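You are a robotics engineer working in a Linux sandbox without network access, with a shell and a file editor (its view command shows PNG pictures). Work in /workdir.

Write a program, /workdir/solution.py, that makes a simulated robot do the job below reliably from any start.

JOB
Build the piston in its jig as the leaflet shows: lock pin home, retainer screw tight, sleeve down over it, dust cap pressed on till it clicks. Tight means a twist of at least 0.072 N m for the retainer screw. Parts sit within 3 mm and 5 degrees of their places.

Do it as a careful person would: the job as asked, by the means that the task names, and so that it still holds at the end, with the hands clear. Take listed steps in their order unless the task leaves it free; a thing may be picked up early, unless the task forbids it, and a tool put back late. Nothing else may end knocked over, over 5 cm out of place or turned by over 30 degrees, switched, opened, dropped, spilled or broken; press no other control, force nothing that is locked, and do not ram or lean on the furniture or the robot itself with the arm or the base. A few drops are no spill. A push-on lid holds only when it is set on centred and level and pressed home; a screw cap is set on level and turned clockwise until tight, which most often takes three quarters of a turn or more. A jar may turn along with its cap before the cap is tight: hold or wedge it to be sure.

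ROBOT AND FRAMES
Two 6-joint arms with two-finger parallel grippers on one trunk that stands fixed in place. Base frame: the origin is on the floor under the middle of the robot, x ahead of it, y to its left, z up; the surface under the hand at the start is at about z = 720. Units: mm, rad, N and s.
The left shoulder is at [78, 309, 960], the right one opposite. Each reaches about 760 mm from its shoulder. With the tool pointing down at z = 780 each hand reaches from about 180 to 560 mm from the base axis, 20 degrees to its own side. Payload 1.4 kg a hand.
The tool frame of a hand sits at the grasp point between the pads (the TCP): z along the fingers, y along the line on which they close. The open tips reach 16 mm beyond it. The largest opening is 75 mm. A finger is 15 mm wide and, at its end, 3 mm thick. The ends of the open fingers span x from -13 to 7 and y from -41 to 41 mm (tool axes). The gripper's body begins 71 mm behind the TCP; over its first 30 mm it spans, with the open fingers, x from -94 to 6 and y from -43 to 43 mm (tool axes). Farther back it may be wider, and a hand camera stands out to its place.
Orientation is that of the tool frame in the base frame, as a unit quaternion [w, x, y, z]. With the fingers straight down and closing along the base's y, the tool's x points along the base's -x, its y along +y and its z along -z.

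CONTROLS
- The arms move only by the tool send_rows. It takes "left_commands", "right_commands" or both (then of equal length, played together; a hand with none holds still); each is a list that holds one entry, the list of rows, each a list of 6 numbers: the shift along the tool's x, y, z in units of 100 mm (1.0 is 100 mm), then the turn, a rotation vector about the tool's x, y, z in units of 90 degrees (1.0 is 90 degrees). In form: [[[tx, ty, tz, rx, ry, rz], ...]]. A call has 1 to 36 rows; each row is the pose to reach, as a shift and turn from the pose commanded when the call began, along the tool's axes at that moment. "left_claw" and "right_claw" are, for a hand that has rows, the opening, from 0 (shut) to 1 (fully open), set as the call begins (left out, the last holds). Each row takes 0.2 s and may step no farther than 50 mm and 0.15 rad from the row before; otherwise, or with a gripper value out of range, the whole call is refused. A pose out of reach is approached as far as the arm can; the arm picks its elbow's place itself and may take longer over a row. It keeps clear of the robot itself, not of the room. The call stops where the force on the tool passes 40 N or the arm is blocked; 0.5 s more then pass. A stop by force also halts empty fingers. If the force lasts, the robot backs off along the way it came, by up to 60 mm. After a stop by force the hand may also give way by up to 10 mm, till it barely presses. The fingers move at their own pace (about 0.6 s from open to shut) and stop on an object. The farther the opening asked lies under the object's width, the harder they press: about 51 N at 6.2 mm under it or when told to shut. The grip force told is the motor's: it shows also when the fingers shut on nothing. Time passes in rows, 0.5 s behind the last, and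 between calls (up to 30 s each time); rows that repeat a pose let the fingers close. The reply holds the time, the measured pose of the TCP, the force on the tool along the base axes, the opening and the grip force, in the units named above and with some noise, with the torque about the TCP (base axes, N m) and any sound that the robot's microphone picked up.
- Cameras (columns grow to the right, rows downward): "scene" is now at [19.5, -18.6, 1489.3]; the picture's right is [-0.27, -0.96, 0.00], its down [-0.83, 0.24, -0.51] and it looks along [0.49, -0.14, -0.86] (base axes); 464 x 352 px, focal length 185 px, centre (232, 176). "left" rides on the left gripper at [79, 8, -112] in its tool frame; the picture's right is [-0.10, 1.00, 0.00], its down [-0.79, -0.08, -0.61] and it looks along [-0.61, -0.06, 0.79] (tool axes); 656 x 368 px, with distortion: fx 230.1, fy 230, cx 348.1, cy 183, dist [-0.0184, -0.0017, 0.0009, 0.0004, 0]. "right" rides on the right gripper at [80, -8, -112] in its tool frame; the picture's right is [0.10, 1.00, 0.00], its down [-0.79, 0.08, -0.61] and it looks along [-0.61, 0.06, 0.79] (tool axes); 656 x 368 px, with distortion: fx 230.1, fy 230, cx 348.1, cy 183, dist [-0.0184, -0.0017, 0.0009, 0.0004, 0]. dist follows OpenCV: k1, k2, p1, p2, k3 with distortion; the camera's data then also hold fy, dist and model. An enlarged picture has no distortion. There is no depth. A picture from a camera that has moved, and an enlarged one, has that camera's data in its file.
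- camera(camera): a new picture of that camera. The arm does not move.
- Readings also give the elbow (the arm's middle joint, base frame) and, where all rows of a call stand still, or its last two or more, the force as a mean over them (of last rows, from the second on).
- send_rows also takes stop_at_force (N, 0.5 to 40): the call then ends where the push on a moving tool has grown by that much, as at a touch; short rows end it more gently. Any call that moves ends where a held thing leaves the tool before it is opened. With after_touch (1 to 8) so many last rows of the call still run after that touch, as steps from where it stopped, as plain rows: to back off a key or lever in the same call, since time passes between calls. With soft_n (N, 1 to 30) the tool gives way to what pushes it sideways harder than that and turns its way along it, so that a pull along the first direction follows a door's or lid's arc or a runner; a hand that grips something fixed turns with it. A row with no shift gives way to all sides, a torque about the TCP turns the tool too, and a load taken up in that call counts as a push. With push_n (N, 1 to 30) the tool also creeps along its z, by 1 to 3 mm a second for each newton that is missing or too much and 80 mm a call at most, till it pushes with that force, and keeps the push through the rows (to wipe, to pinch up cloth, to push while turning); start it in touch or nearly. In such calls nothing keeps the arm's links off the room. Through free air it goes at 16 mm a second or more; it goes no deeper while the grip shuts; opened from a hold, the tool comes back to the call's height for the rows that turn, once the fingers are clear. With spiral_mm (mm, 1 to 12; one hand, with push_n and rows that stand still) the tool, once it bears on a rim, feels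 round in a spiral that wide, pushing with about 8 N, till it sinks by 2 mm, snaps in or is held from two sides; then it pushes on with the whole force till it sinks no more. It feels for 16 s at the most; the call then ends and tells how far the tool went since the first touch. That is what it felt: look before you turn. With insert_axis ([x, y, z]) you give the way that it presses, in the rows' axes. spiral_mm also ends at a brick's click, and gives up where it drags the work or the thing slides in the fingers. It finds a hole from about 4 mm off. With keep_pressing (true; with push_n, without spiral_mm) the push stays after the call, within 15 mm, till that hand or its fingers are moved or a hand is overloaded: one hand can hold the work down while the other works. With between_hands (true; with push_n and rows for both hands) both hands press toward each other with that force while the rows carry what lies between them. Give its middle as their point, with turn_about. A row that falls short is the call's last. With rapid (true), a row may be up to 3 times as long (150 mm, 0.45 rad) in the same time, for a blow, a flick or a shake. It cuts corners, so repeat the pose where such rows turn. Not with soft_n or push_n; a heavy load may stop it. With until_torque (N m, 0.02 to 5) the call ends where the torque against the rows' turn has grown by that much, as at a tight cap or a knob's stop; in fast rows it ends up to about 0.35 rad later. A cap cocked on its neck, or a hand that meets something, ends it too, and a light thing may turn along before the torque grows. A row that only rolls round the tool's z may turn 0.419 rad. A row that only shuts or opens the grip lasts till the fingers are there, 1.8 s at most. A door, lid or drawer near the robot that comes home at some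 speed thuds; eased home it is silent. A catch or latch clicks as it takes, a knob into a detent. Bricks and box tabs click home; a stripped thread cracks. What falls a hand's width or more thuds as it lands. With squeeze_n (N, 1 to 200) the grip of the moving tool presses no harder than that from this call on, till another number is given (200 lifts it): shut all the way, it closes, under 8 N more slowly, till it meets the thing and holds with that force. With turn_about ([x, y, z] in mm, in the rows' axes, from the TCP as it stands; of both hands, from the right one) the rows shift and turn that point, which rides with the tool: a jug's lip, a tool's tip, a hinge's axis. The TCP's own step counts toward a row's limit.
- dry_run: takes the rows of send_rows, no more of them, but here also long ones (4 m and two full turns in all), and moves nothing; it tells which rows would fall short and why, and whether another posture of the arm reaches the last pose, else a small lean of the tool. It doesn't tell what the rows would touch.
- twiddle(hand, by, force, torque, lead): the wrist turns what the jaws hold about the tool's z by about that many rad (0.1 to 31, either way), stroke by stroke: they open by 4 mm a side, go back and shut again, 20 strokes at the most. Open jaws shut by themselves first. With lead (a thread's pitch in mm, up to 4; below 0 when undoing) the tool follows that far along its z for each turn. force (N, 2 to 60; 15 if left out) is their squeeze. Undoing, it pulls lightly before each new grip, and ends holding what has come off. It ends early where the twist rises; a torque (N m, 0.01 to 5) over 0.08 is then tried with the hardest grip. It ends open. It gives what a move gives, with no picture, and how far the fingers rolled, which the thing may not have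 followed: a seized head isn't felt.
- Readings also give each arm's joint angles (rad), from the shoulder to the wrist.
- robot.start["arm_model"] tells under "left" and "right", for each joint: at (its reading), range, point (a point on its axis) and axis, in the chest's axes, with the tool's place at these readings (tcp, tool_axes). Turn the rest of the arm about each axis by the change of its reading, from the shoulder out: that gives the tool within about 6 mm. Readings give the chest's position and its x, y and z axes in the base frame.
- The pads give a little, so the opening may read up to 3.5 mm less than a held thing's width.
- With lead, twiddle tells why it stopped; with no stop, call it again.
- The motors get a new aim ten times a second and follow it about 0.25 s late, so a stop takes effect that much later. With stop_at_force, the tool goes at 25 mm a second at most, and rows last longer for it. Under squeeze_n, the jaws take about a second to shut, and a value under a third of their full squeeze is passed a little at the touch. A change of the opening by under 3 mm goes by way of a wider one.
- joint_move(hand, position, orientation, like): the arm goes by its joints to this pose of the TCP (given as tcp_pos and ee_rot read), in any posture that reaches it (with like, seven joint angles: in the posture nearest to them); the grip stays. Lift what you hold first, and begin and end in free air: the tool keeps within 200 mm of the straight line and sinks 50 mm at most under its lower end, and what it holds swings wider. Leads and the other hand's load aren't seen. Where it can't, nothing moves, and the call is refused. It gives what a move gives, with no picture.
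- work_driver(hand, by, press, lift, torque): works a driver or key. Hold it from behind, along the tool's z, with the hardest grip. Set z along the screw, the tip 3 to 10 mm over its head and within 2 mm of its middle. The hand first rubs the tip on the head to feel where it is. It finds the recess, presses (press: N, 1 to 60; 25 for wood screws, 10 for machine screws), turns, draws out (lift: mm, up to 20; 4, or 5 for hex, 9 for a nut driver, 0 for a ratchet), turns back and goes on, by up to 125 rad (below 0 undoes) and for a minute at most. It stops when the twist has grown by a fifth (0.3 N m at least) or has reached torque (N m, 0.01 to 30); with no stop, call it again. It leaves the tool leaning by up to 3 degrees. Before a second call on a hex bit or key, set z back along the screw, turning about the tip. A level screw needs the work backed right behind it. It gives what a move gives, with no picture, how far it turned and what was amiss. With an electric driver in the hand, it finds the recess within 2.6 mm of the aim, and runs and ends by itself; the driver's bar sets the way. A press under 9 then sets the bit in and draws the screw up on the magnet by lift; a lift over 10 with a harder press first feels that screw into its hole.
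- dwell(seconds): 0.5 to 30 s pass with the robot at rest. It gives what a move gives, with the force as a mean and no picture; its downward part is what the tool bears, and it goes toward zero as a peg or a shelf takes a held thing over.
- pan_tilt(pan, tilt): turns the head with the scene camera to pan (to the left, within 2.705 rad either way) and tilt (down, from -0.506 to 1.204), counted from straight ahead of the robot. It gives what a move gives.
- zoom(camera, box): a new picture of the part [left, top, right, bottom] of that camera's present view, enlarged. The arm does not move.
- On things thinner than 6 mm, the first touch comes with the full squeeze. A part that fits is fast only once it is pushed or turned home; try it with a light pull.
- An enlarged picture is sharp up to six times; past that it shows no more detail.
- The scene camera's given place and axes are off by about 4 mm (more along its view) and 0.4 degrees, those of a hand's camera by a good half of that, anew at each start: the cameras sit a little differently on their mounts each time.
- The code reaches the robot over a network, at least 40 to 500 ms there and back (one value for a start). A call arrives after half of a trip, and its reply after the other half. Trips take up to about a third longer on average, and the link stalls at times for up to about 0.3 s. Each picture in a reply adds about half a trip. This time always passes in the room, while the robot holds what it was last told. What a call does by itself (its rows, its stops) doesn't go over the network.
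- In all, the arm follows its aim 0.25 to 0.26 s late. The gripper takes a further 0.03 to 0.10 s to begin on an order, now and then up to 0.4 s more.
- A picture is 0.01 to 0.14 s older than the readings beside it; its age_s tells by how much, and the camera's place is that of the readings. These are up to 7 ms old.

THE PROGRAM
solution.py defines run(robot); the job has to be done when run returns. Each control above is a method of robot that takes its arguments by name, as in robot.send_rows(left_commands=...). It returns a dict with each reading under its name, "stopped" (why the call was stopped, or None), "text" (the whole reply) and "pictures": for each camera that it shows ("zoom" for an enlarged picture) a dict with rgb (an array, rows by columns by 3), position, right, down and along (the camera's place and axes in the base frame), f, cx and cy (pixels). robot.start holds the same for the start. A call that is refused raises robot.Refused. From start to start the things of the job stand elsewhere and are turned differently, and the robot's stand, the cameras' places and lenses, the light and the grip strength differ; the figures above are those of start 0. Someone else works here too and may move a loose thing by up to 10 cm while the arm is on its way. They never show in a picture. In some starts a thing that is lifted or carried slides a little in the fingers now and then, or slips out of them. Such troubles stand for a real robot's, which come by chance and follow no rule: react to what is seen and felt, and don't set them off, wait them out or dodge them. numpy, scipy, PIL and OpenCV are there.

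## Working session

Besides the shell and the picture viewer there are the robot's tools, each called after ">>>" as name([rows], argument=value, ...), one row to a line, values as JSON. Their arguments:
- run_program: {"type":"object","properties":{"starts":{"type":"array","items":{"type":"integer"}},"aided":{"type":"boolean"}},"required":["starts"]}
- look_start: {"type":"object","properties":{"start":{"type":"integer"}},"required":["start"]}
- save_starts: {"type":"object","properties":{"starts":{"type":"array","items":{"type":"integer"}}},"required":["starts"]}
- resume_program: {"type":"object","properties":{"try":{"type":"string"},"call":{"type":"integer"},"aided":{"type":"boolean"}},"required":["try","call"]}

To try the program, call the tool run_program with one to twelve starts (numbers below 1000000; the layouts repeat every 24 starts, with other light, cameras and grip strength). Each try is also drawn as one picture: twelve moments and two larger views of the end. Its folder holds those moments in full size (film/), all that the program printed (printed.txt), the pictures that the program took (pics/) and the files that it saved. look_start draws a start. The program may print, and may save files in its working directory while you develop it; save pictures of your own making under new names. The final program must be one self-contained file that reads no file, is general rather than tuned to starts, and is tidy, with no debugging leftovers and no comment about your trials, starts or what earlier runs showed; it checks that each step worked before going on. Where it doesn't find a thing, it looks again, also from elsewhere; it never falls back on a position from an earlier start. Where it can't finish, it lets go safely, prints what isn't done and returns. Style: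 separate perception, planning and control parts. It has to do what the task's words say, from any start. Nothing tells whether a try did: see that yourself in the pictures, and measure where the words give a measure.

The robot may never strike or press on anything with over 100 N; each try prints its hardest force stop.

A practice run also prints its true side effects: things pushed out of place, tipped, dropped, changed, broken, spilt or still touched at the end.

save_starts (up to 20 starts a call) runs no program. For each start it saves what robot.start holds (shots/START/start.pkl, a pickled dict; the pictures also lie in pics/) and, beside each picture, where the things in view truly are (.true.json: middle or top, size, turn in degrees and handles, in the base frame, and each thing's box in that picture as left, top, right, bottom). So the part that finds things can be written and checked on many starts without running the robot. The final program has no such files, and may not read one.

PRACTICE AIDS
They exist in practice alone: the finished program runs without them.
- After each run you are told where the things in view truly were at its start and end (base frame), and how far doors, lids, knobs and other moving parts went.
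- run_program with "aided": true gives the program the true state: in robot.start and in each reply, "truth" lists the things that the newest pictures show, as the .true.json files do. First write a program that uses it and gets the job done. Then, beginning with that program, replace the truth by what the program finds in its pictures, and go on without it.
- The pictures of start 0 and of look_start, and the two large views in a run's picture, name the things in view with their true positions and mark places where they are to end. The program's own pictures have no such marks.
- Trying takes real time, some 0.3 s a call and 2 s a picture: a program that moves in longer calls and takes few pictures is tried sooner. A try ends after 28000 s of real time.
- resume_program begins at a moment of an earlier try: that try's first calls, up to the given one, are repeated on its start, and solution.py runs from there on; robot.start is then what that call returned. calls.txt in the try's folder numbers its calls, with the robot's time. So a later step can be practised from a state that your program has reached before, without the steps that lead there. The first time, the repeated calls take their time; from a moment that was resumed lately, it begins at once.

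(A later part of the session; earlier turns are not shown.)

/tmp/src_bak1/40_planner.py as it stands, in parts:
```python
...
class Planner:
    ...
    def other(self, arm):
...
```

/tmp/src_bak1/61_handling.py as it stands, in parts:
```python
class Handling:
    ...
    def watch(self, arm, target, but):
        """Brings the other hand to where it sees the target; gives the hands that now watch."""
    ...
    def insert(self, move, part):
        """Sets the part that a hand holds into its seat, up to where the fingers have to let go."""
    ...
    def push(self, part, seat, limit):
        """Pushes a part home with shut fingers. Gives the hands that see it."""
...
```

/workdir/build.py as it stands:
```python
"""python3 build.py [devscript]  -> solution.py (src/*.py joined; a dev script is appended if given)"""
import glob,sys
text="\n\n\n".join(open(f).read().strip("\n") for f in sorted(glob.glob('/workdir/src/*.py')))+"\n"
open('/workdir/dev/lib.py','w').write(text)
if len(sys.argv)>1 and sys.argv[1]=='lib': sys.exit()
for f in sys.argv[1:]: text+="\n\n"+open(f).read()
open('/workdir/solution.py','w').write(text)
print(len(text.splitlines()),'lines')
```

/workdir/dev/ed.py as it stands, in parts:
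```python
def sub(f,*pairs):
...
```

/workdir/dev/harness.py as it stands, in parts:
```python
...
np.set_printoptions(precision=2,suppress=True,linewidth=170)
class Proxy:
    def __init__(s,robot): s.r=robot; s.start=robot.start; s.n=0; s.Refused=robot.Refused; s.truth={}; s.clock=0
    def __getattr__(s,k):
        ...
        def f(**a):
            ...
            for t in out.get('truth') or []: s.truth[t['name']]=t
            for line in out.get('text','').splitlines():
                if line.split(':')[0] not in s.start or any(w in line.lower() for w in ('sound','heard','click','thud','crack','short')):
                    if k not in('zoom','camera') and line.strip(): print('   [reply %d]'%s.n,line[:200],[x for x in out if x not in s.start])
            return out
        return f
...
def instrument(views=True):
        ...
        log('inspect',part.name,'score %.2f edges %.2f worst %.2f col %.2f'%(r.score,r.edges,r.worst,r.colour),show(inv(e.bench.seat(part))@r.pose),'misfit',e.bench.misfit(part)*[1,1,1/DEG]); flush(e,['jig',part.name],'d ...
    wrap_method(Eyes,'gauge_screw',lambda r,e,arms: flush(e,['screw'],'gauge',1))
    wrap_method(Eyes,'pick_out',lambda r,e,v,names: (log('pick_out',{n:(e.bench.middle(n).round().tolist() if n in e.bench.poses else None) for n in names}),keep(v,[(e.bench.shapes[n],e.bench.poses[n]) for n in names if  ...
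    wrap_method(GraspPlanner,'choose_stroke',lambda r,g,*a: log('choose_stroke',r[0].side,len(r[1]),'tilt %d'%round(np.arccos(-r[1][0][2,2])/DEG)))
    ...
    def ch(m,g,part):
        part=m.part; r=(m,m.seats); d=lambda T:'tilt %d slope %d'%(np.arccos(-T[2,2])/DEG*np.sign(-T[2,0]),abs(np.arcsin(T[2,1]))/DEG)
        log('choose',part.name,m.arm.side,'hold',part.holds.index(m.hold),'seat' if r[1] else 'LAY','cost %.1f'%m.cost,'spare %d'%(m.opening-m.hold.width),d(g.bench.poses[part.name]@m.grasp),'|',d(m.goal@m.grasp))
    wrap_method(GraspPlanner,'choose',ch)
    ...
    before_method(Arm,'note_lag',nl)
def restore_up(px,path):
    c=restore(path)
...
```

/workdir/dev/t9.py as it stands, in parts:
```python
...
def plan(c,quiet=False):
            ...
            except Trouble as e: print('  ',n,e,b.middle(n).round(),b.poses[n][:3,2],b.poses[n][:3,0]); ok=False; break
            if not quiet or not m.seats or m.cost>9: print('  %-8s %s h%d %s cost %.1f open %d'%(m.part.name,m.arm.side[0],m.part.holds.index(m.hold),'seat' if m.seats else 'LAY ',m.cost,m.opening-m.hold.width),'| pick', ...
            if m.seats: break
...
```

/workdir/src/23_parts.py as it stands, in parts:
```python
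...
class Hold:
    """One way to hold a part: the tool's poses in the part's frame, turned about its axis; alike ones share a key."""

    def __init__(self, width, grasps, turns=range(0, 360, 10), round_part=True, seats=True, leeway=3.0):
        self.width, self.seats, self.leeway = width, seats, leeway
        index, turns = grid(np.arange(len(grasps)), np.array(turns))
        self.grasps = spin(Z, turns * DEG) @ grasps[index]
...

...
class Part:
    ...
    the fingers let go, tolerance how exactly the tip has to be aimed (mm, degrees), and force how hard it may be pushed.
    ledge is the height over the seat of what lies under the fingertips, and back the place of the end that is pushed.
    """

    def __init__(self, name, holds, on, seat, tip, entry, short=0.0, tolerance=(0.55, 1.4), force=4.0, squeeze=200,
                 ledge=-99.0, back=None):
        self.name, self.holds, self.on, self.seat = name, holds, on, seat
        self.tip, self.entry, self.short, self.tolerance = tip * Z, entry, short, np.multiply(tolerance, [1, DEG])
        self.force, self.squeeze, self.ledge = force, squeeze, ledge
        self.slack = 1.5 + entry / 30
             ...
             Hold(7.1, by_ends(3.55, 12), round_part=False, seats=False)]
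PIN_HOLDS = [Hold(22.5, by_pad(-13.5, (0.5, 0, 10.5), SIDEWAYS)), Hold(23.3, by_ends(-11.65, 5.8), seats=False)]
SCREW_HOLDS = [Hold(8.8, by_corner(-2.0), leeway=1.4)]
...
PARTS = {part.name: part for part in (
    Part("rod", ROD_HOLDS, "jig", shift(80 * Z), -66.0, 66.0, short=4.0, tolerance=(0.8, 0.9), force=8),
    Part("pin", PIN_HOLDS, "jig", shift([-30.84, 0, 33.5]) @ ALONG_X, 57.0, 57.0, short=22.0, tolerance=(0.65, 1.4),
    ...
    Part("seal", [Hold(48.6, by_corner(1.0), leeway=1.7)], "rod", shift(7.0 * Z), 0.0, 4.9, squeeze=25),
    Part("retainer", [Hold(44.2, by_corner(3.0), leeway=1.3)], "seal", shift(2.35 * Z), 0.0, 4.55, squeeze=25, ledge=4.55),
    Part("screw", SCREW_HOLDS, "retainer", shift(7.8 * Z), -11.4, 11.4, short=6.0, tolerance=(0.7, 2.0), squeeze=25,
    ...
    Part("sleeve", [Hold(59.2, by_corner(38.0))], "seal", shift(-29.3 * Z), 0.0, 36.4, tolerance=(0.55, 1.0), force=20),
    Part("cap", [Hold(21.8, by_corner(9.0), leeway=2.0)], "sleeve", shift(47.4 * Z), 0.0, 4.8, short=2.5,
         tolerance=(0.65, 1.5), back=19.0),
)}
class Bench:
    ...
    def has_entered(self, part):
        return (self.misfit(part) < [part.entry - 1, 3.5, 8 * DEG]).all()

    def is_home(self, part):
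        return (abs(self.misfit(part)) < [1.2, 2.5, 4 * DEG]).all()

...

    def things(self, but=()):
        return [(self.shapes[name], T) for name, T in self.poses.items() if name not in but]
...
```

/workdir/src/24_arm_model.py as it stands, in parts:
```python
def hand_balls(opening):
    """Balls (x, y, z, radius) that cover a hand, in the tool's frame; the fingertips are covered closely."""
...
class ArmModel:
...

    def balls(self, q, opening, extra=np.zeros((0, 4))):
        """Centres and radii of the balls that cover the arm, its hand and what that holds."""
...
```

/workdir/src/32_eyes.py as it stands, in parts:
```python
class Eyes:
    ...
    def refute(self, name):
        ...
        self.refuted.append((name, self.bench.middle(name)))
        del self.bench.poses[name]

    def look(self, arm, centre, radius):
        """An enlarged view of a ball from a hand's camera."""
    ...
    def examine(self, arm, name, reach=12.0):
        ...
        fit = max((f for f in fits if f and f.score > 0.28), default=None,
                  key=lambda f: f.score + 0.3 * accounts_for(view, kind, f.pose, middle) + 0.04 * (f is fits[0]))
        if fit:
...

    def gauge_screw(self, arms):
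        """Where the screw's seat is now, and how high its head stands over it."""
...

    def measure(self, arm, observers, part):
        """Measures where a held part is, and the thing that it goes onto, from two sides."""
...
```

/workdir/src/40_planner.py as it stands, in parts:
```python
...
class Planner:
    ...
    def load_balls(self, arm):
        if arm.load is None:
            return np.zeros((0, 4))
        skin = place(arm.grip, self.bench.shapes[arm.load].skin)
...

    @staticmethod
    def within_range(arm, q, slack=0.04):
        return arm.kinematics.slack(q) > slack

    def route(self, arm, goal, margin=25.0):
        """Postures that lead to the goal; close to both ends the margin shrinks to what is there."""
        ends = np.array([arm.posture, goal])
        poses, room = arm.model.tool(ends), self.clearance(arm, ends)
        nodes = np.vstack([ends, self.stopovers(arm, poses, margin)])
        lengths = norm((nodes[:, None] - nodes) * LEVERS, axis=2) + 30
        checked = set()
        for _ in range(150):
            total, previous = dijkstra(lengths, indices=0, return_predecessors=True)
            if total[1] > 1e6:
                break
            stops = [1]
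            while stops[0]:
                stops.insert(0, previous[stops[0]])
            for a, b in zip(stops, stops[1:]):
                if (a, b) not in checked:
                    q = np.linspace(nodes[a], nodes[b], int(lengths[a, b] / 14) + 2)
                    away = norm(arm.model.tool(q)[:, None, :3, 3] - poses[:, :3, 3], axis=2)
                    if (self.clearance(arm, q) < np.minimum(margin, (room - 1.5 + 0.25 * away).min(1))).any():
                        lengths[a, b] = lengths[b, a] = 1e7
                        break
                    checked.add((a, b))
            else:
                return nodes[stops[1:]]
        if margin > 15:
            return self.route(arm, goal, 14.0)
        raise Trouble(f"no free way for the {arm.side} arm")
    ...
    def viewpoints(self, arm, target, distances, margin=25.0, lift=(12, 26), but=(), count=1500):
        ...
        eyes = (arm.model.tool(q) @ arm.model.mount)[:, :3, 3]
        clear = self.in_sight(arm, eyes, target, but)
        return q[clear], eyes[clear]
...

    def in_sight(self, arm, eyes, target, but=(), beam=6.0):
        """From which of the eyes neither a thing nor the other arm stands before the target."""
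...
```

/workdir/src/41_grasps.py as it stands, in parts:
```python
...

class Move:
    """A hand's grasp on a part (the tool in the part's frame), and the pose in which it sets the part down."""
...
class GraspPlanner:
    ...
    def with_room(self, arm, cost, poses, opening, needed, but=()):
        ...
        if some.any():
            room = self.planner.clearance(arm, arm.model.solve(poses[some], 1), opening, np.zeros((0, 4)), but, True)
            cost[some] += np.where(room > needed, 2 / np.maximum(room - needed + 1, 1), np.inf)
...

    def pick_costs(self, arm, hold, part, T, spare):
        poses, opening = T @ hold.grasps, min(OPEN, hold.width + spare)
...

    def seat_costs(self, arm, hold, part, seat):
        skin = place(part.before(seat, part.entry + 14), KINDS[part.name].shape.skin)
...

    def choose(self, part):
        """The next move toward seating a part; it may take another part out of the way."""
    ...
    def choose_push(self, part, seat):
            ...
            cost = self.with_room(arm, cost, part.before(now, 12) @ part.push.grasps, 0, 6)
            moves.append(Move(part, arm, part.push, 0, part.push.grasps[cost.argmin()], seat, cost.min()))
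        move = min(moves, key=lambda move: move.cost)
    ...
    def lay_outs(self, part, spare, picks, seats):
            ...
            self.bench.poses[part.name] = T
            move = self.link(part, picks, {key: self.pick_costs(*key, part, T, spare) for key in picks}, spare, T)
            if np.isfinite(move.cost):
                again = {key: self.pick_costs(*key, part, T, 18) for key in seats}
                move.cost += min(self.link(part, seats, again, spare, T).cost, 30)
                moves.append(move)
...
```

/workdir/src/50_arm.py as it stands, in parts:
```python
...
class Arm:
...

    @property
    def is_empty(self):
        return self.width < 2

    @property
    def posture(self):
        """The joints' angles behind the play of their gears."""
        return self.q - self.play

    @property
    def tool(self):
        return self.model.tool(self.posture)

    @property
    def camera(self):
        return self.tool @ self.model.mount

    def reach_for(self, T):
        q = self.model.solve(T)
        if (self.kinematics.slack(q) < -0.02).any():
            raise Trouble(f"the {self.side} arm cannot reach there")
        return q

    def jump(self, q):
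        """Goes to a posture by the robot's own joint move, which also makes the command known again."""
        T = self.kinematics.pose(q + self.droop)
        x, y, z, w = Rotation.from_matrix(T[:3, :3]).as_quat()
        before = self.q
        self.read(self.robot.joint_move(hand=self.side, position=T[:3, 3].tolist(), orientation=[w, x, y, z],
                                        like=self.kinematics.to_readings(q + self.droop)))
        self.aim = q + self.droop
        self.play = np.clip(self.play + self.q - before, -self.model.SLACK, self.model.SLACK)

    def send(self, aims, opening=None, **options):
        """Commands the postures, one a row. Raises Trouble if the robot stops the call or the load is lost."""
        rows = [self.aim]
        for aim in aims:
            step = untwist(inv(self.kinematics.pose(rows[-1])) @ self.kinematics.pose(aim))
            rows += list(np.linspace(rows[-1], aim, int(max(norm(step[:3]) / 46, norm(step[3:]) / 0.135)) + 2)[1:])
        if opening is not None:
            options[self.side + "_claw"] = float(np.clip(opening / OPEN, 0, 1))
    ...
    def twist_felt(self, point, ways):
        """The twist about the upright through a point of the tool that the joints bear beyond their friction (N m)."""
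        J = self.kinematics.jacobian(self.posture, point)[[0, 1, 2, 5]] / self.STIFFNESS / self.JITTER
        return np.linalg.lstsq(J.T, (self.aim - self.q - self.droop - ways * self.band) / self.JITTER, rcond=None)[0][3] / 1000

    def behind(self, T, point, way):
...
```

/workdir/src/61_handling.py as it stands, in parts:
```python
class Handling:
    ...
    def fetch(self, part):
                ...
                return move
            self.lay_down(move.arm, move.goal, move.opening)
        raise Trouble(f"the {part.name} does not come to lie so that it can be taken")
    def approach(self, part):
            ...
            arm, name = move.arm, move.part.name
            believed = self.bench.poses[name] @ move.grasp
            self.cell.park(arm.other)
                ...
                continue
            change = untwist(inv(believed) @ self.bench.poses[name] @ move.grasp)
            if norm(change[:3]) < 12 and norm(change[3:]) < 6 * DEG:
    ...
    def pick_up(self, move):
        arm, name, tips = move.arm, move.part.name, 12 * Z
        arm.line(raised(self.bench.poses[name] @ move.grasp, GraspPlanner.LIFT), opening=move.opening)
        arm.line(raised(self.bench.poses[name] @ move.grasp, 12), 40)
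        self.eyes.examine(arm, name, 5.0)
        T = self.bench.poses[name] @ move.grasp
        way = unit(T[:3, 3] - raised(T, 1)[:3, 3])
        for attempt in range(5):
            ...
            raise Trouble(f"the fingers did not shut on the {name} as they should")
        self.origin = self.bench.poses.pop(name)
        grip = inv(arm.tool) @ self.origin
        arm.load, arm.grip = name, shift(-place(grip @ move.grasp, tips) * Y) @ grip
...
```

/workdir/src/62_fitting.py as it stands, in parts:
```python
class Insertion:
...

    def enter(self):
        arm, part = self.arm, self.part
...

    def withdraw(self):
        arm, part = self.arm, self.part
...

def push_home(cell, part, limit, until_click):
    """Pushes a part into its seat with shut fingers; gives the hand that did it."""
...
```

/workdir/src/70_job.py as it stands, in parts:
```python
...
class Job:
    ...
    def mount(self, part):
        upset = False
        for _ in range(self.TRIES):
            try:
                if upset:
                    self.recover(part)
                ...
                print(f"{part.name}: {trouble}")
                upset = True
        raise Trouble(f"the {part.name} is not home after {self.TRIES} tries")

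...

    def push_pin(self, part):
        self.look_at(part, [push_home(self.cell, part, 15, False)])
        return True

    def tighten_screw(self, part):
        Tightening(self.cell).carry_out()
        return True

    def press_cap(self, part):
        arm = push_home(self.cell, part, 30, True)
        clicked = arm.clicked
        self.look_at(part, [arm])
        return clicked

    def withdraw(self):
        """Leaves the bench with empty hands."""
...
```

```bash
cd /workdir/dev; cat > /tmp/e2.py <<'EOF'
import sys; sys.path.insert(0,'/workdir/dev')
from ed import *
sub('32_eyes.py',('0.3 * accounts_for','0.5 * accounts_for'))
# parts
sub('23_parts.py',
('''    """One way to hold a part: the tool's poses in the part's frame, turned about its axis; alike ones share a key."""
''','''    """One way to hold a part: the tool's poses in the part's frame, turned about its axis; alike ones share a key.

    Across a slim place the jaws may come askew, since they turn the part straight as they shut.
    """
'''),
('self.width, self.seats, self.leeway = width, seats, leeway','self.width, self.seats, self.leeway, self.slim = width, seats, leeway, width < 15 and not seats'),
('''PIN_HOLDS = [Hold(22.5, by_pad(-13.5, (0.5, 0, 10.5), SIDEWAYS)), Hold(23.3, by_ends(-11.65, 5.8), seats=False)]''',
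'''PIN_HOLDS = [Hold(22.5, by_pad(-13.5, (0.5, 0, 10.5), SIDEWAYS)), Hold(23.3, by_ends(-11.65, 5.8), seats=False),
             Hold(10.3, by_pad(16, (0.5, 0, 11.5), SIDEWAYS), seats=False)]'''),
('66.0, short=4.0, tolerance=(0.8, 0.9), force=8)','66.0, short=8.0, tolerance=(0.8, 0.9), force=8, ledge=2.0)'),
('by_corner(3.0), leeway=1.3','by_corner(3.7), leeway=1.3'),
('''4.8, short=2.5,
         tolerance=(0.65, 1.5), back=19.0),''','''4.8, short=1.0,
         tolerance=(0.65, 1.5), back=19.0, home=2.5),'''),
('''                 ledge=-99.0, back=None):''','''                 ledge=-99.0, back=None, home=1.2):'''),
('self.force, self.squeeze, self.ledge = force, squeeze, ledge','self.force, self.squeeze, self.ledge, self.home = force, squeeze, ledge, home'),
('''    ledge is the height over the seat of what lies under the fingertips, and back the place of the end that is pushed.
''','''    ledge is the height over the seat of what lies under the fingertips, back the place of the end that is pushed,
    and home how near to its seat the part has to come.
'''),
('[part.entry - 1, 3.5, 8 * DEG]','[part.entry - 1, 4.5, 8 * DEG]'),
('[1.2, 2.5, 4 * DEG]','[part.home, 4.0, 4 * DEG]'),
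)
# planner
sub('40_planner.py',
('clear = self.in_sight(arm, eyes, target, but)','clear = ~self.things_hide(eyes, target, but) & ~self.arm_hides(arm.other, eyes, target)'))
cut('40_planner.py','    def in_sight(',None,'''    def things_hide(self, eyes, target, but=()):
        """For which of the eyes a thing stands before the target."""
        lines = target + unit(eyes - target)[:, None] * np.arange(12, 130, 8)[:, None]
        return np.any([prism.distance(lines).min(1) < 2 for prism in self.bench.prisms(but)], 0)

    @staticmethod
    def arm_hides(arm, eyes, target):
        ways = unit(eyes - target)
        spots, sizes = arm.model.balls(arm.posture, arm.width)
        along = np.clip(ways @ (spots - target).T, 0, norm(eyes - target, axis=1)[:, None])
        gaps = norm(target + along[..., None] * ways[:, None] - spots, axis=2) - sizes
        return ((gaps < np.minimum(6, 0.2 * along)) & (along > 4)).any(1)
''')
# grasps
cut('41_grasps.py','class Move:','    @staticmethod\n    def leverage','''def askew(T, angle):
    """The tool's pose swung about the upright between its fingertips."""
    return swung(T, place(T, 11 * Z), angle)


class Move:
    """A hand's grasp on a part (the tool in the part's frame), and the pose in which it sets the part down."""

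    def __init__(self, part, arm, hold, grasp, goal, cost):
        self.part, self.arm, self.hold, self.grasp, self.goal, self.cost = part, arm, hold, grasp, goal, cost
        self.spare, self.skew, self.seats = 15, 0.0, False

    @property
    def opening(self):
        return min(OPEN, self.hold.width + self.spare)

    def tool_on(self, T):
        """The tool's pose in which the jaws shut on the part at T."""
        return askew(T @ self.grasp, self.skew)


class GraspPlanner:
    """Chooses hand and grasp so that a part can be both picked up and put where it has to go."""

    LIFT = 30.0
    # how much wider than the part the jaws open, how far askew they come (degrees), and what that costs
    STYLES = ((18, 0, 0), (11, 0, 1.5), (7, 0, 4), (26, 20, 5), (26, -20, 5), (34, 38, 8), (34, -38, 8))

    def __init__(self, planner):
        self.planner, self.bench = planner, planner.bench
        self.failures = []

    def ease(self, arm, poses, level=6.0):
        """How awkward each of the tool's poses is for the arm; infinite out of reach or down on the table."""
        q = arm.kinematics.solve(poses)
        slack = arm.kinematics.slack(q)
        corners = np.array([[80, 0, -115, 1], [-90, 30, -55, 1], [-90, -30, -55, 1]])
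        cost = 0.25 / np.maximum(slack, 0.01) + 0.6 * q[..., 4] ** 2 + 0.1 * q[..., 5] ** 2
        cost += level * poses[..., 2, 1] ** 2 + 0.8 * (1 + poses[..., 2, 2])
        for failed, posture in self.failures:
            cost += 2.5 * (failed is arm) * np.exp(-((q - posture) ** 2).sum(-1) / 0.5 ** 2)
        return np.where((slack > 0.08) & ((poses[..., 2, :] @ corners.T).min(-1) > TABLE + 8), cost, np.inf)

''')
cut('41_grasps.py','    def pick_costs(','    def seat_costs(','''    def pick_costs(self, arm, hold, part, T, spare, skew=0.0):
        if skew and not hold.slim:
            return np.full(len(hold.grasps), np.inf)
        poses, opening = askew(T @ hold.grasps, skew), min(OPEN, hold.width + spare)
        cost = self.with_room(arm, self.ease(arm, poses), poses, opening, 0.3)
        cost = self.with_room(arm, cost, poses, hold.width, 0.3, [part.name])
        for lift in (0.3 * self.LIFT, self.LIFT):
            cost = self.with_room(arm, cost, raised(poses, lift), opening, 0.3)
        some = np.isfinite(cost)
        for lift in (12, 50) * some.any().item():
            eyes = (raised(poses[some], lift) @ arm.model.mount)[:, :3, 3]
            cost[some] += 2.5 * self.planner.things_hide(eyes, place(T, KINDS[part.name].middle), [part.name])
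        return cost

''')
cut('41_grasps.py','    @staticmethod\n    def link(','    def choose(self, part)','''    @staticmethod
    def link(part, first, second, goal):
        """The best move with the costs first at the one end and second at the other."""
        moves = []
        for arm, hold in first:
            total = first[arm, hold] + hold.least_alike(second[arm, hold])
            a = total.argmin()
            b = np.where(hold.alike == hold.alike[a], second[arm, hold], np.inf).argmin()
            moves.append(Move(part, arm, hold, hold.grasps[a], goal @ hold.grasps[b] @ inv(hold.grasps[a]), total[a]))
        return min(moves, key=lambda move: move.cost)

    def best_move(self, part):
        """The move that seats a part or, if that is awkward, lays it out better."""
        seat = self.bench.seat(part)
        seats = self.costs(self.seat_costs, part, seat)
        moves = []
        for spare, skew, penalty in self.STYLES:
            if moves and moves[0].cost < penalty + 9:
                break
            picks = self.costs(self.pick_costs, part, self.bench.poses[part.name], spare, skew * DEG)
            new = [self.link(part, picks, seats, seat)]
            new[0].seats = True
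            if min([new[0].cost + penalty] + [move.cost for move in moves]) > 9:
                new += self.lay_outs(part, min(spare, 18), picks, seats)
            for move in new:
                move.spare, move.skew, move.cost = spare, skew * DEG, move.cost + penalty
            moves = sorted(moves + new, key=lambda move: move.cost)
        return moves[0]

''')
sub('41_grasps.py',
('Move(part, arm, part.push, 0, part.push.grasps','Move(part, arm, part.push, part.push.grasps'),
('for key in picks}, spare, T)','for key in picks}, T)'),
('self.link(part, seats, again, spare, T)','self.link(part, seats, again, T)'))
# handling
sub('61_handling.py',
('believed = self.bench.poses[name] @ move.grasp','believed = move.tool_on(self.bench.poses[name])'),
('inv(believed) @ self.bench.poses[name] @ move.grasp)','inv(believed) @ move.tool_on(self.bench.poses[name]))'),
('''        arm.line(raised(self.bench.poses[name] @ move.grasp, GraspPlanner.LIFT), opening=move.opening)
        arm.line(raised(self.bench.poses[name] @ move.grasp, 12), 40)
        self.eyes.examine(arm, name, 5.0)
        T = self.bench.poses[name] @ move.grasp
''','''        T = move.tool_on(self.bench.poses[name])
        arm.line(raised(T, GraspPlanner.LIFT), opening=move.opening)
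        arm.line(raised(T, 12), 40)
        self.eyes.refine(arm, name)
        T = move.tool_on(self.bench.poses[name])
'''),
('''        self.origin = self.bench.poses.pop(name)
''','''        del self.bench.poses[name]
        self.origin = T @ inv(move.grasp)
'''),
('self.lay_down(move.arm, move.goal, move.opening)','self.lay_down(move.arm, move.goal, min(move.opening, move.hold.width + 18))'),
)
# fitting
cut('62_fitting.py','    @property\n    def left(','    def enter(','''    @property
    def left(self):
        """How far the part still has to go."""
        return self.arm.behind(self.tool_at(0), self.tip, self.way)

    @property
    def aside(self):
        """How far its tip is beside the seat's axis."""
        return norm(np.cross(place(self.tool_at(0), self.tip) - place(self.arm.tool, self.tip), self.way))

    def has_entered(self):
        return self.left < max(self.part.entry - 2, min(self.short + 1.2, self.part.entry - 0.3)) and self.aside < 6

    def measure(self):
        cell, arm = self.cell, self.arm
        cell.eyes.measure(arm, self.observers, self.part)
        if cell.planner.clearance(arm, arm.reach_for(self.tool_at(self.short)), extra=NO_BALLS, alone=True)[0] < -1.5:
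            raise Trouble(f"the {self.part.name} has turned too far in the fingers")

    def carry_out(self):
        """Gives the hands that then see the part."""
        cell, arm, part = self.cell, self.arm, self.part
        if not self.has_entered():
            cell.go(arm, arm.reach_for(self.tool_at(part.entry + 14)), 150)
        arm.reserved = [arm.reach_for(self.tool_at(part.short))]
        self.observers = cell.watch(arm.other, place(self.tool_at(part.entry + 3), self.tip), [part.on])
        arm.reserved = []
        for _ in range(7):
            if not self.has_entered():
                self.enter()
            if self.work_in():
                return [arm, *self.observers]
            self.withdraw()
        raise Trouble(f"the {part.name} does not go in")

    def work_in(self):
        """Feeds the part on as long as it is seen to be on its way in; gives whether the fingers may let go."""
        arm, part = self.arm, self.part
        hopeful = self.has_entered()
        for _ in range(3):
            before = self.left
            if hopeful:
                arm.feed(self.tool_at(self.short), self.tip, self.way, part.force)
            stuck = hopeful and self.left > max(before - 0.5, self.short + 1)
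            arm.relax()
            self.measure()
            if self.left < self.short + part.slack and (self.has_entered() or self.aside < part.tolerance[0]):
                return True
            hopeful = self.has_entered() or self.left < part.entry + 1.5 and self.aside < 2.5 * part.tolerance[0]
            if stuck or not hopeful:
                break
        return False

''')
cut('62_fitting.py','def push_home(',None,'''def push_home(cell, part, limit, beyond):
    """Pushes a part into its seat with shut fingers, with up to that force or till it clicks; gives the hand."""
    now = cell.bench.poses[part.name]
    seat = now @ shift(part.inward * cell.bench.misfit(part)[0])
    move = cell.grasps.choose_push(part, seat)
    arm, way, tips = move.arm, seat[:3, :3] @ part.inward, place(inv(move.grasp), part.shown)
    cell.park(arm.other)
    arm.set_jaws(0, squeeze_n=25)
    cell.go(arm, arm.reach_for(part.before(now, 12) @ move.grasp), 150)
    cell.eyes.set_true(arm)
    arm.line_up(now @ move.grasp, tips, way, 8, (1.2, 2 * DEG))
    arm.feed(part.before(seat, -beyond) @ move.grasp, tips, way, limit, 6.0, until_click=True)
    arm.relax()
    arm.line(part.before(seat, 25) @ move.grasp, 40, False)
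    return arm


class Tightening:
    """Turns the screw home with the fingertips, stroke by stroke; they slide on its head before harm is done."""

    SQUEEZE, OPENING = 40, 21.0
    FREE_TWIST, TIGHT_TWIST = 0.055, 0.08

    def __init__(self, cell):
        self.cell = cell
        self.seat = shift(cell.bench.seat(PARTS["screw"])[:3, 3])
        self.axis = cell.bench.poses["jig"][:3, 3]
        self.arm, long = cell.grasps.choose_stroke(self.seat, cell.arms, 14)
        short = cell.grasps.choose_stroke(self.seat, [self.arm], 6)[1]
        self.long, self.short = inv(self.seat) @ long, inv(self.seat) @ short
        self.drift = np.zeros(3)

    def carry_out(self):
        """Gives the hand, once three of the last four strokes have met the twist of a tight screw."""
        cell, arm = self.cell, self.arm
        cell.park(arm.other)
        arm.set_jaws(self.OPENING)
        cell.go(arm, arm.reach_for(shift(25 * Z) @ self.seat @ self.long[0]), 150)
        stroke, free, tight, missed = self.long, [self.FREE_TWIST] * 2, [], 0
        arm.line(shift(7 * Z) @ self.seat @ stroke[0], 40)
        for _ in range(60):
            self.seat = cell.eyes.gauge_stack([arm])
            met = self.turn(stroke)
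            missed = missed + 1 if met is None else 0
            if met is not None:
                tight.append(met > np.median(free) + self.TIGHT_TWIST)
                free += [met] * (not tight[-1])
            if missed == 4 or sum(tight[-4:]) >= 3:
                break
            stroke = self.short if missed or any(tight[-2:]) else self.long
            self.hover_to(self.seat @ stroke[0])
        arm.line(shift(30 * Z) @ arm.tool, 40, False)
        if sum(tight[-4:]) < 3:
            raise Trouble("the screw does not come tight")
        return arm

    def hover_to(self, T):
        """Takes the open fingers round the screw's head to just over a pose."""
        now, axis = self.arm.tool, self.seat[:3, 3]
        poses = between(now, T, 12)
        tips = place(inv(T), axis)
        poses[:, :3, 3] = axis + 5 * Z - poses[:, :3, :3] @ tips
        self.arm.follow(self.arm.reach_for(poses), 280)

    def turn(self, stroke):
        """One stroke, which ends on the jig's axis. Gives the twist at its end, or None if the fingers lost the head."""
        arm, poses, level = self.arm, self.seat @ stroke, np.array([1, 1, 0])
        tips = place(inv(poses[0]), self.seat[:3, 3])
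        arm.line_up(poses[0], tips, -Z, 4, (1.2, 3 * DEG))
        for beyond in (0.8, 1.5):
            if arm.behind(poses[0], tips, -Z) > 1.2:
                arm.advance(poses[0], tips, -Z, beyond)
        arm.set_jaws(0, squeeze_n=self.SQUEEZE)
        met = None
        if arm.width > 6.2:
            share = np.arange(len(poses))[:, None] / (len(self.long) - 1)
            way = (self.axis - self.seat[:3, 3]) * level - self.drift
            with contextlib.suppress(Stopped):
                ways = arm.follow(arm.reach_for(shift(share * way) @ poses), 220, False, press=-2 * Z)
                self.drift += 0.4 * (place(arm.tool, tips) - self.axis) * level * (stroke is self.long)
                met = -arm.twist_felt(tips, ways) if arm.width > 5.5 else None
        arm.set_jaws(self.OPENING)
        return met
''')
sub('50_arm.py',
('''        """The twist about the upright through a point of the tool that the joints bear beyond their friction (N m)."""
        J = self.kinematics.jacobian(self.posture, point)[[0, 1, 2, 5]] / self.STIFFNESS / self.JITTER
        return np.linalg.lstsq(J.T, (self.aim - self.q - self.droop - ways * self.band) / self.JITTER, rcond=None)[0][3] / 1000
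''','''        """The tool's twist about the upright through a point (N m): the mean of the reading and of what the joints' strain shows."""
        J = self.kinematics.jacobian(self.posture, point)[[0, 1, 2, 5]] / self.STIFFNESS / self.JITTER
        strain = (self.aim - self.q - self.droop - ways * self.band) / self.JITTER
        read = np.cross(self.tool[:3, :3] @ point, self.force)[2] - 1000 * self.moment[2]
        return (np.linalg.lstsq(J.T, strain, rcond=None)[0][3] + read) / 2000
'''))
sub('24_arm_model.py',('def hand_balls(opening):','NO_BALLS = np.zeros((0, 4))\n\n\ndef hand_balls(opening):'),('extra=np.zeros((0, 4))','extra=NO_BALLS'))
sub('40_planner.py',('return np.zeros((0, 4))','return NO_BALLS'))
sub('41_grasps.py',('opening, np.zeros((0, 4)), but','opening, NO_BALLS, but'))
cut('32_eyes.py','    def gauge_screw(','    def measure(','''    def gauge_stack(self, arms):
        """Follows the stack, which has some play in the jig; gives where the screw's seat is now."""
        bench, shape, T = self.bench, self.bench.shapes["retainer"], self.bench.poses["retainer"]
        views = self.views_of(arms, bench.seat(PARTS["screw"])[:3, 3], 30)
        starts = [T] + [start for view in views for start in slide(view, shape, T[None], 5, True)]
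        prior = belief(T, np.array([2, 2, 0.4]), 0.01)
        fit = max((Fit(views, shape, start, prior) for start in starts), key=lambda f: f.edges)
        if fit.edges > 0.35:
            bench.shift_stack((fit.pose - T)[:3, 3] * [1, 1, 0])
        return shift(bench.seat(PARTS["screw"])[:3, 3])

''')
sub('23_parts.py',('''    def things(self, but=()):''','''    def shift_stack(self, way):
        for name in ("rod", "seal", "retainer", "screw"):
            self.poses[name] = shift(way) @ self.poses[name]

    def things(self, but=()):'''))
# job
sub('70_job.py',
('''        upset = False
        for _ in range(self.TRIES):''','''        upset = False
        for arm in self.cell.arms:
            arm.clicked = False
        for _ in range(self.TRIES):'''),
('''                upset = True
''','''                self.cell.grasps.failures += [(arm, arm.posture) for arm in self.cell.arms]
                upset = True
'''))
cut('70_job.py','    def push_pin(','    def withdraw(','''    def push_pin(self, part):
        if not self.bench.is_home(part):
            self.look_at(part, [push_home(self.cell, part, 5, 2.5)])
        return True

    def tighten_screw(self, part):
        self.look_at(part, [Tightening(self.cell).carry_out()])
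        return True

    def press_cap(self, part):
        if not any(arm.clicked for arm in self.cell.arms):
            self.look_at(part, [push_home(self.cell, part, 22, 8)])
        return any(arm.clicked for arm in self.cell.arms)

''')
EOF
python3 /tmp/e2.py && python3 ../build.py lib && cat t20.py && sed -i "s/m.opening-m.hold.width),'| pick',desc(m.arm,b.poses\[m.part.name\]@m.grasp)/m.opening-m.hold.width),'skew %d'%(m.skew\/DEG),'| pick',desc(m.arm,m.tool_on(b.poses[m.part.name]))/" t9.py && time python3 t9.py 4 9 3
```

```text
"""random layouts: python3 t20.py first last"""
from t9 import *
REG={'rod':((250,720),(-150,390)),'pin':((280,650),(-120,280)),'screw':((290,715),(-310,110)),'sleeve':((310,640),(0,430)),'cap':((250,660),(60,370))}
def layout(k):
    r=np.random.default_rng(k); c=offcell(k%12); b=c.bench; jy=b.poses['jig'][1,3]
    for n in REG: b.poses.pop(n)
    for n,(xs,ys) in REG.items():
        K=KINDS[n]
        while True:
            rest=K.rests[0] if n!='rod' else K.rests[r.choice([0,0,0,0,1,2])]
            T=K.lying(rest,(r.uniform(*xs),jy+r.uniform(*ys)),r.uniform(0,2*np.pi)); S=place(T,K.shape.skin)
            if min(p.distance(S).min() for p in b.prisms())>8 and abs(T[1,3])<430: b.poses[n]=T; break
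    return c
if __name__=='__main__':
    bad=[]
    for k in (range(int(sys.argv[1]),int(sys.argv[2])) if len(sys.argv)==3 else map(int,sys.argv[1:])):
        print('layout',k,flush=True)
        if not plan(layout(k),True): bad.append(k)
    print('bad',bad)
start 4
  rod      l h1 LAY  cost 16.3 open 34 skew -38 | pick tilt 44/slope 0 slack 0.25 | put tilt 44/slope 0 slack 0.63 0.8s
  rod      r h0 seat cost 4.3 open 17 skew 0 | pick tilt -37/slope 0 slack 0.71 | put tilt 48/slope 0 slack 0.54 0.3s
  pin      l h0 seat cost 3.8 open 18 skew 0 | pick tilt 26/slope 0 slack 1.06 | put tilt 36/slope 0 slack 0.57 0.3s
  seal     r h0 seat cost 1.9 open 17 skew 0 | pick tilt 19/slope 0 slack 0.94 | put tilt 19/slope 0 slack 0.80 0.3s
  retainer r h0 seat cost 2.6 open 18 skew 0 | pick tilt 14/slope 0 slack 1.03 | put tilt 14/slope 0 slack 0.59 0.2s
  screw    r h0 seat cost 2.1 open 18 skew 0 | pick tilt 30/slope 0 slack 1.26 | put tilt 30/slope 0 slack 1.13 0.2s
  strokes right 15 tilt 10/slope 0 slack 0.24 6 tilt 14/slope 0 slack 0.56
  sleeve   l h0 seat cost 3.5 open 15 skew 0 | pick tilt 40/slope 0 slack 0.81 | put tilt 40/slope 0 slack 0.64 0.2s
  cap      r h0 seat cost 2.6 open 17 skew 0 | pick tilt 30/slope 0 slack 0.58 | put tilt 30/slope 0 slack 1.07 0.3s
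start 9
  rod      r h0 LAY  cost 6.8 open 17 skew 0 | pick tilt -15/slope 0 slack 0.82 | put tilt -17/slope 9 slack 0.72 1.3s
  rod      r h0 seat cost 4.4 open 17 skew 0 | pick tilt -37/slope 0 slack 0.73 | put tilt 48/slope 0 slack 0.52 0.3s
  pin      r h1 LAY  cost 8.4 open 17 skew 0 | pick tilt 29/slope 0 slack 0.83 | put tilt 6/slope 5 slack 0.89 0.6s
  pin      r h0 seat cost 3.8 open 18 skew 0 | pick tilt 9/slope 0 slack 0.91 | put tilt 14/slope 0 slack 1.00 0.3s
  seal     r h0 seat cost 1.9 open 17 skew 0 | pick tilt 15/slope 0 slack 0.96 | put tilt 14/slope 0 slack 0.70 0.2s
  retainer r h0 seat cost 2.6 open 18 skew 0 | pick tilt 14/slope 0 slack 0.82 | put tilt 14/slope 0 slack 0.68 0.2s
  screw    r h0 seat cost 1.9 open 18 skew 0 | pick tilt 19/slope 0 slack 1.26 | put tilt 19/slope 0 slack 0.85 0.4s
  strokes right 15 tilt 10/slope 0 slack 0.37 6 tilt 10/slope 0 slack 0.45
  sleeve   r h0 seat cost 2.1 open 15 skew 0 | pick tilt 25/slope 0 slack 0.63 | put tilt 25/slope 0 slack 1.01 0.3s
  cap      l h0 seat cost 3.4 open 17 skew 0 | pick tilt 45/slope 0 slack 1.04 | put tilt 45/slope 0 slack 0.44 0.1s
start 3
  rod      l h0 seat cost 5.2 open 17 skew 0 | pick tilt 40/slope 1 slack 0.82 | put tilt -40/slope 0 slack 0.37 0.3s
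  pin      l h0 seat cost 3.9 open 18 skew 0 | pick tilt 14/slope 0 slack 0.89 | put tilt 21/slope 0 slack 1.06 0.3s
  seal     r h0 seat cost 2.3 open 17 skew 0 | pick tilt 29/slope 0 slack 0.97 | put tilt 30/slope 0 slack 0.63 0.3s
  retainer r h0 seat cost 3.0 open 18 skew 0 | pick tilt 29/slope 0 slack 0.94 | put tilt 30/slope 0 slack 0.62 0.2s
  screw    l h0 seat cost 2.1 open 18 skew 0 | pick tilt 20/slope 0 slack 1.05 | put tilt 19/slope 0 slack 0.69 0.4s
  strokes left 15 tilt 19/slope 0 slack 0.31 6 tilt 14/slope 0 slack 0.39
  sleeve   l h0 seat cost 1.8 open 15 skew 0 | pick tilt 20/slope 0 slack 0.89 | put tilt 19/slope 0 slack 0.69 0.4s
  cap      l h0 seat cost 2.7 open 17 skew 0 | pick tilt 35/slope 0 slack 0.73 | put tilt 35/slope 0 slack 1.16 0.1s
real	0m11.047s
user	0m10.552s
sys	0m0.573s
```

```bash
cd /workdir/dev; cat > /tmp/e3.py <<'EOF'
import sys; sys.path.insert(0,'/workdir/dev')
from ed import *
cut('dev/harness.py',"            for line in out.get('text','')","            return out","""            if out.get('stopped') or out.get('heard') or 'out of reach' in out.get('text',''): print('   [reply %d]'%s.n,str(out.get('stopped'))[:110],'heard',out.get('heard'),'out of reach' in out.get('text',''),flush=True)
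            if s.clock>CAP: raise TimeUp()
""")
sub('dev/harness.py',('class Proxy:','CAP=2700\nclass TimeUp(BaseException): pass\nclass Proxy:'),
("    wrap_method(Eyes,'gauge_screw',lambda r,e,arms: flush(e,['screw'],'gauge',1))\n",
"""    wrap_method(Eyes,'gauge_stack',lambda r,e,arms: flush(e,['retainer'],'gauge',1))
    r0=Eyes.refine
    def refine(e,arm,name):
        T=e.bench.poses[name]; t=arm.tool; r=r0(e,arm,name); U=e.bench.poses[name]
        log('refine',name,'score %.2f seen %.2f'%(r.score,r.seen),'moved',place(U,KINDS[name].middle)-place(T,KINDS[name].middle),'turn',rotation_vector(U[:3,:3]@T[:3,:3].T)/DEG,'dz %.1f'%(arm.tool-t)[2,3])
        LOOKS[-1][0].pose=arm.camera; flush(e,[name],'rf_'+name,1); return r
    Eyes.refine=refine
    TW={}
    def tf(r,arm,p,ways):
        mz=(arm.moment+np.cross(-arm.tool[:3,:3]@p/1000,arm.force))[2]; TW.update(mz=mz,tw=-2*r-mz,w=arm.width,end=place(arm.tool,p))
    wrap_method(Arm,'twist_felt',tf)
    def tn(r,t,stroke):
        log('stroke',len(stroke),'met',r and round(r,3),*(['Mz %.3f tw %.3f w %.1f'%(TW['mz'],TW['tw'],TW['w']),'end',TW['end']-[*t.axis[:2],t.seat[2,3]]] if TW else []),'seat',t.seat[:2,3]-t.axis[:2]); TW.clear()
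    wrap_method(Tightening,'turn',tn)
"""),
("'spare %d'%(m.opening-m.hold.width),d(g.bench.poses[part.name]@m.grasp)","'spare %d skew %d'%(m.opening-m.hold.width,m.skew/DEG),d(m.tool_on(g.bench.poses[part.name]))"),
)
cut('dev/harness.py','def restore_up',None,'')
EOF
python3 /tmp/e3.py; cat > e3.py <<'EOF'
START=int(os.getcwd().split('start')[-1]) if 'start' in os.getcwd() else -1
def dev_run(robot,ck=None,only=None):
    px=proxy(robot); job=Job(px)
    if ck:
        c=restore(ck); job.cell=c; job.bench=c.bench; job.eyes=c.eyes; job.handling=Handling(c)
    instrument(); t0=time.time()
    try:
        if not ck: job.cell.wake(); save('woken',job.cell)
        for part in PARTS.values():
            if part.name in job.bench.mounted or only and part.name not in only: continue
            try: job.mount(part)
            except job.troubles as t:
                print('FAILED',part.name,t); break
            save(part.name,job.cell); print('== real %.0f'%(time.time()-t0))
        job.withdraw()
    except TimeUp: print('TIME UP')
    except Exception: traceback.print_exc(file=__import__('sys').stdout)
    print('MOUNTED',job.bench.mounted,'t %.0f'%PX.clock)
def run(robot):
    if START in (4,1): Tightening.SQUEEZE=200
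    dev_run(robot)
EOF
python3 ../build.py dev/harness.py dev/e3.py 2>&1 | tail -1; cd /workdir; python3 build.py dev/harness.py dev/e3.py; python3 -m pyflakes solution.py 2>&1 | head; cd dev; (timeout 500 python3 t20.py 0 60 > /tmp/l1.txt &  timeout 500 python3 t20.py 60 120 > /tmp/l2.txt; wait); grep -B1 -E "no hand|LOOPS|bad" /tmp/l1.txt /tmp/l2.txt | cut -c1-160; grep -c "skew -\?[1-9]" /tmp/l1.txt /tmp/l2.txt
```

```text
FileNotFoundError: [Errno 2] No such file or directory: 'dev/harness.py'
2668 lines
python3.13: No module named pyflakes
/tmp/l1.txt-  rod      l h0 LAY  cost 6.9 open 17 skew 0 | pick tilt 15/slope 0 slack 1.05 | put tilt 15/slope 0 slack 1.19 1.2s
/tmp/l1.txt:   screw no hand can get at the screw [ 687. -373.  728.] [0. 0. 1.] [-0.19  0.98  0.  ]
--
/tmp/l1.txt-layout 42
/tmp/l1.txt:   screw no hand can get at the screw [ 624. -360.  728.] [0. 0. 1.] [-0.95  0.31  0.  ]
--
/tmp/l1.txt-  rod      r h0 LAY  cost 6.6 open 17 skew 0 | pick tilt 17/slope 9 slack 0.26 | put tilt 17/slope 9 slack 0.57 0.9s
/tmp/l1.txt:   screw no hand can get at the screw [ 703. -369.  728.] [0. 0. 1.] [ 0.92 -0.4   0.  ]
/tmp/l1.txt:bad [36, 42, 59]
--
/tmp/l2.txt-  pin      r h1 LAY  cost 8.8 open 17 skew 0 | pick tilt 40/slope 5 slack 0.81 | put tilt 11/slope 5 slack 1.03 0.6s
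/tmp/l2.txt:   screw no hand can get at the screw [ 668. -408.  728.] [0. 0. 1.] [ 0.87 -0.5   0.  ]
--
/tmp/l2.txt-  pin      r h0 LAY  cost 6.8 open 18 skew 0 | pick tilt 16/slope 0 slack 0.48 | put tilt 16/slope 0 slack 1.13 1.0s
/tmp/l2.txt:bad [88]
/tmp/l1.txt:2
/tmp/l2.txt:1
```

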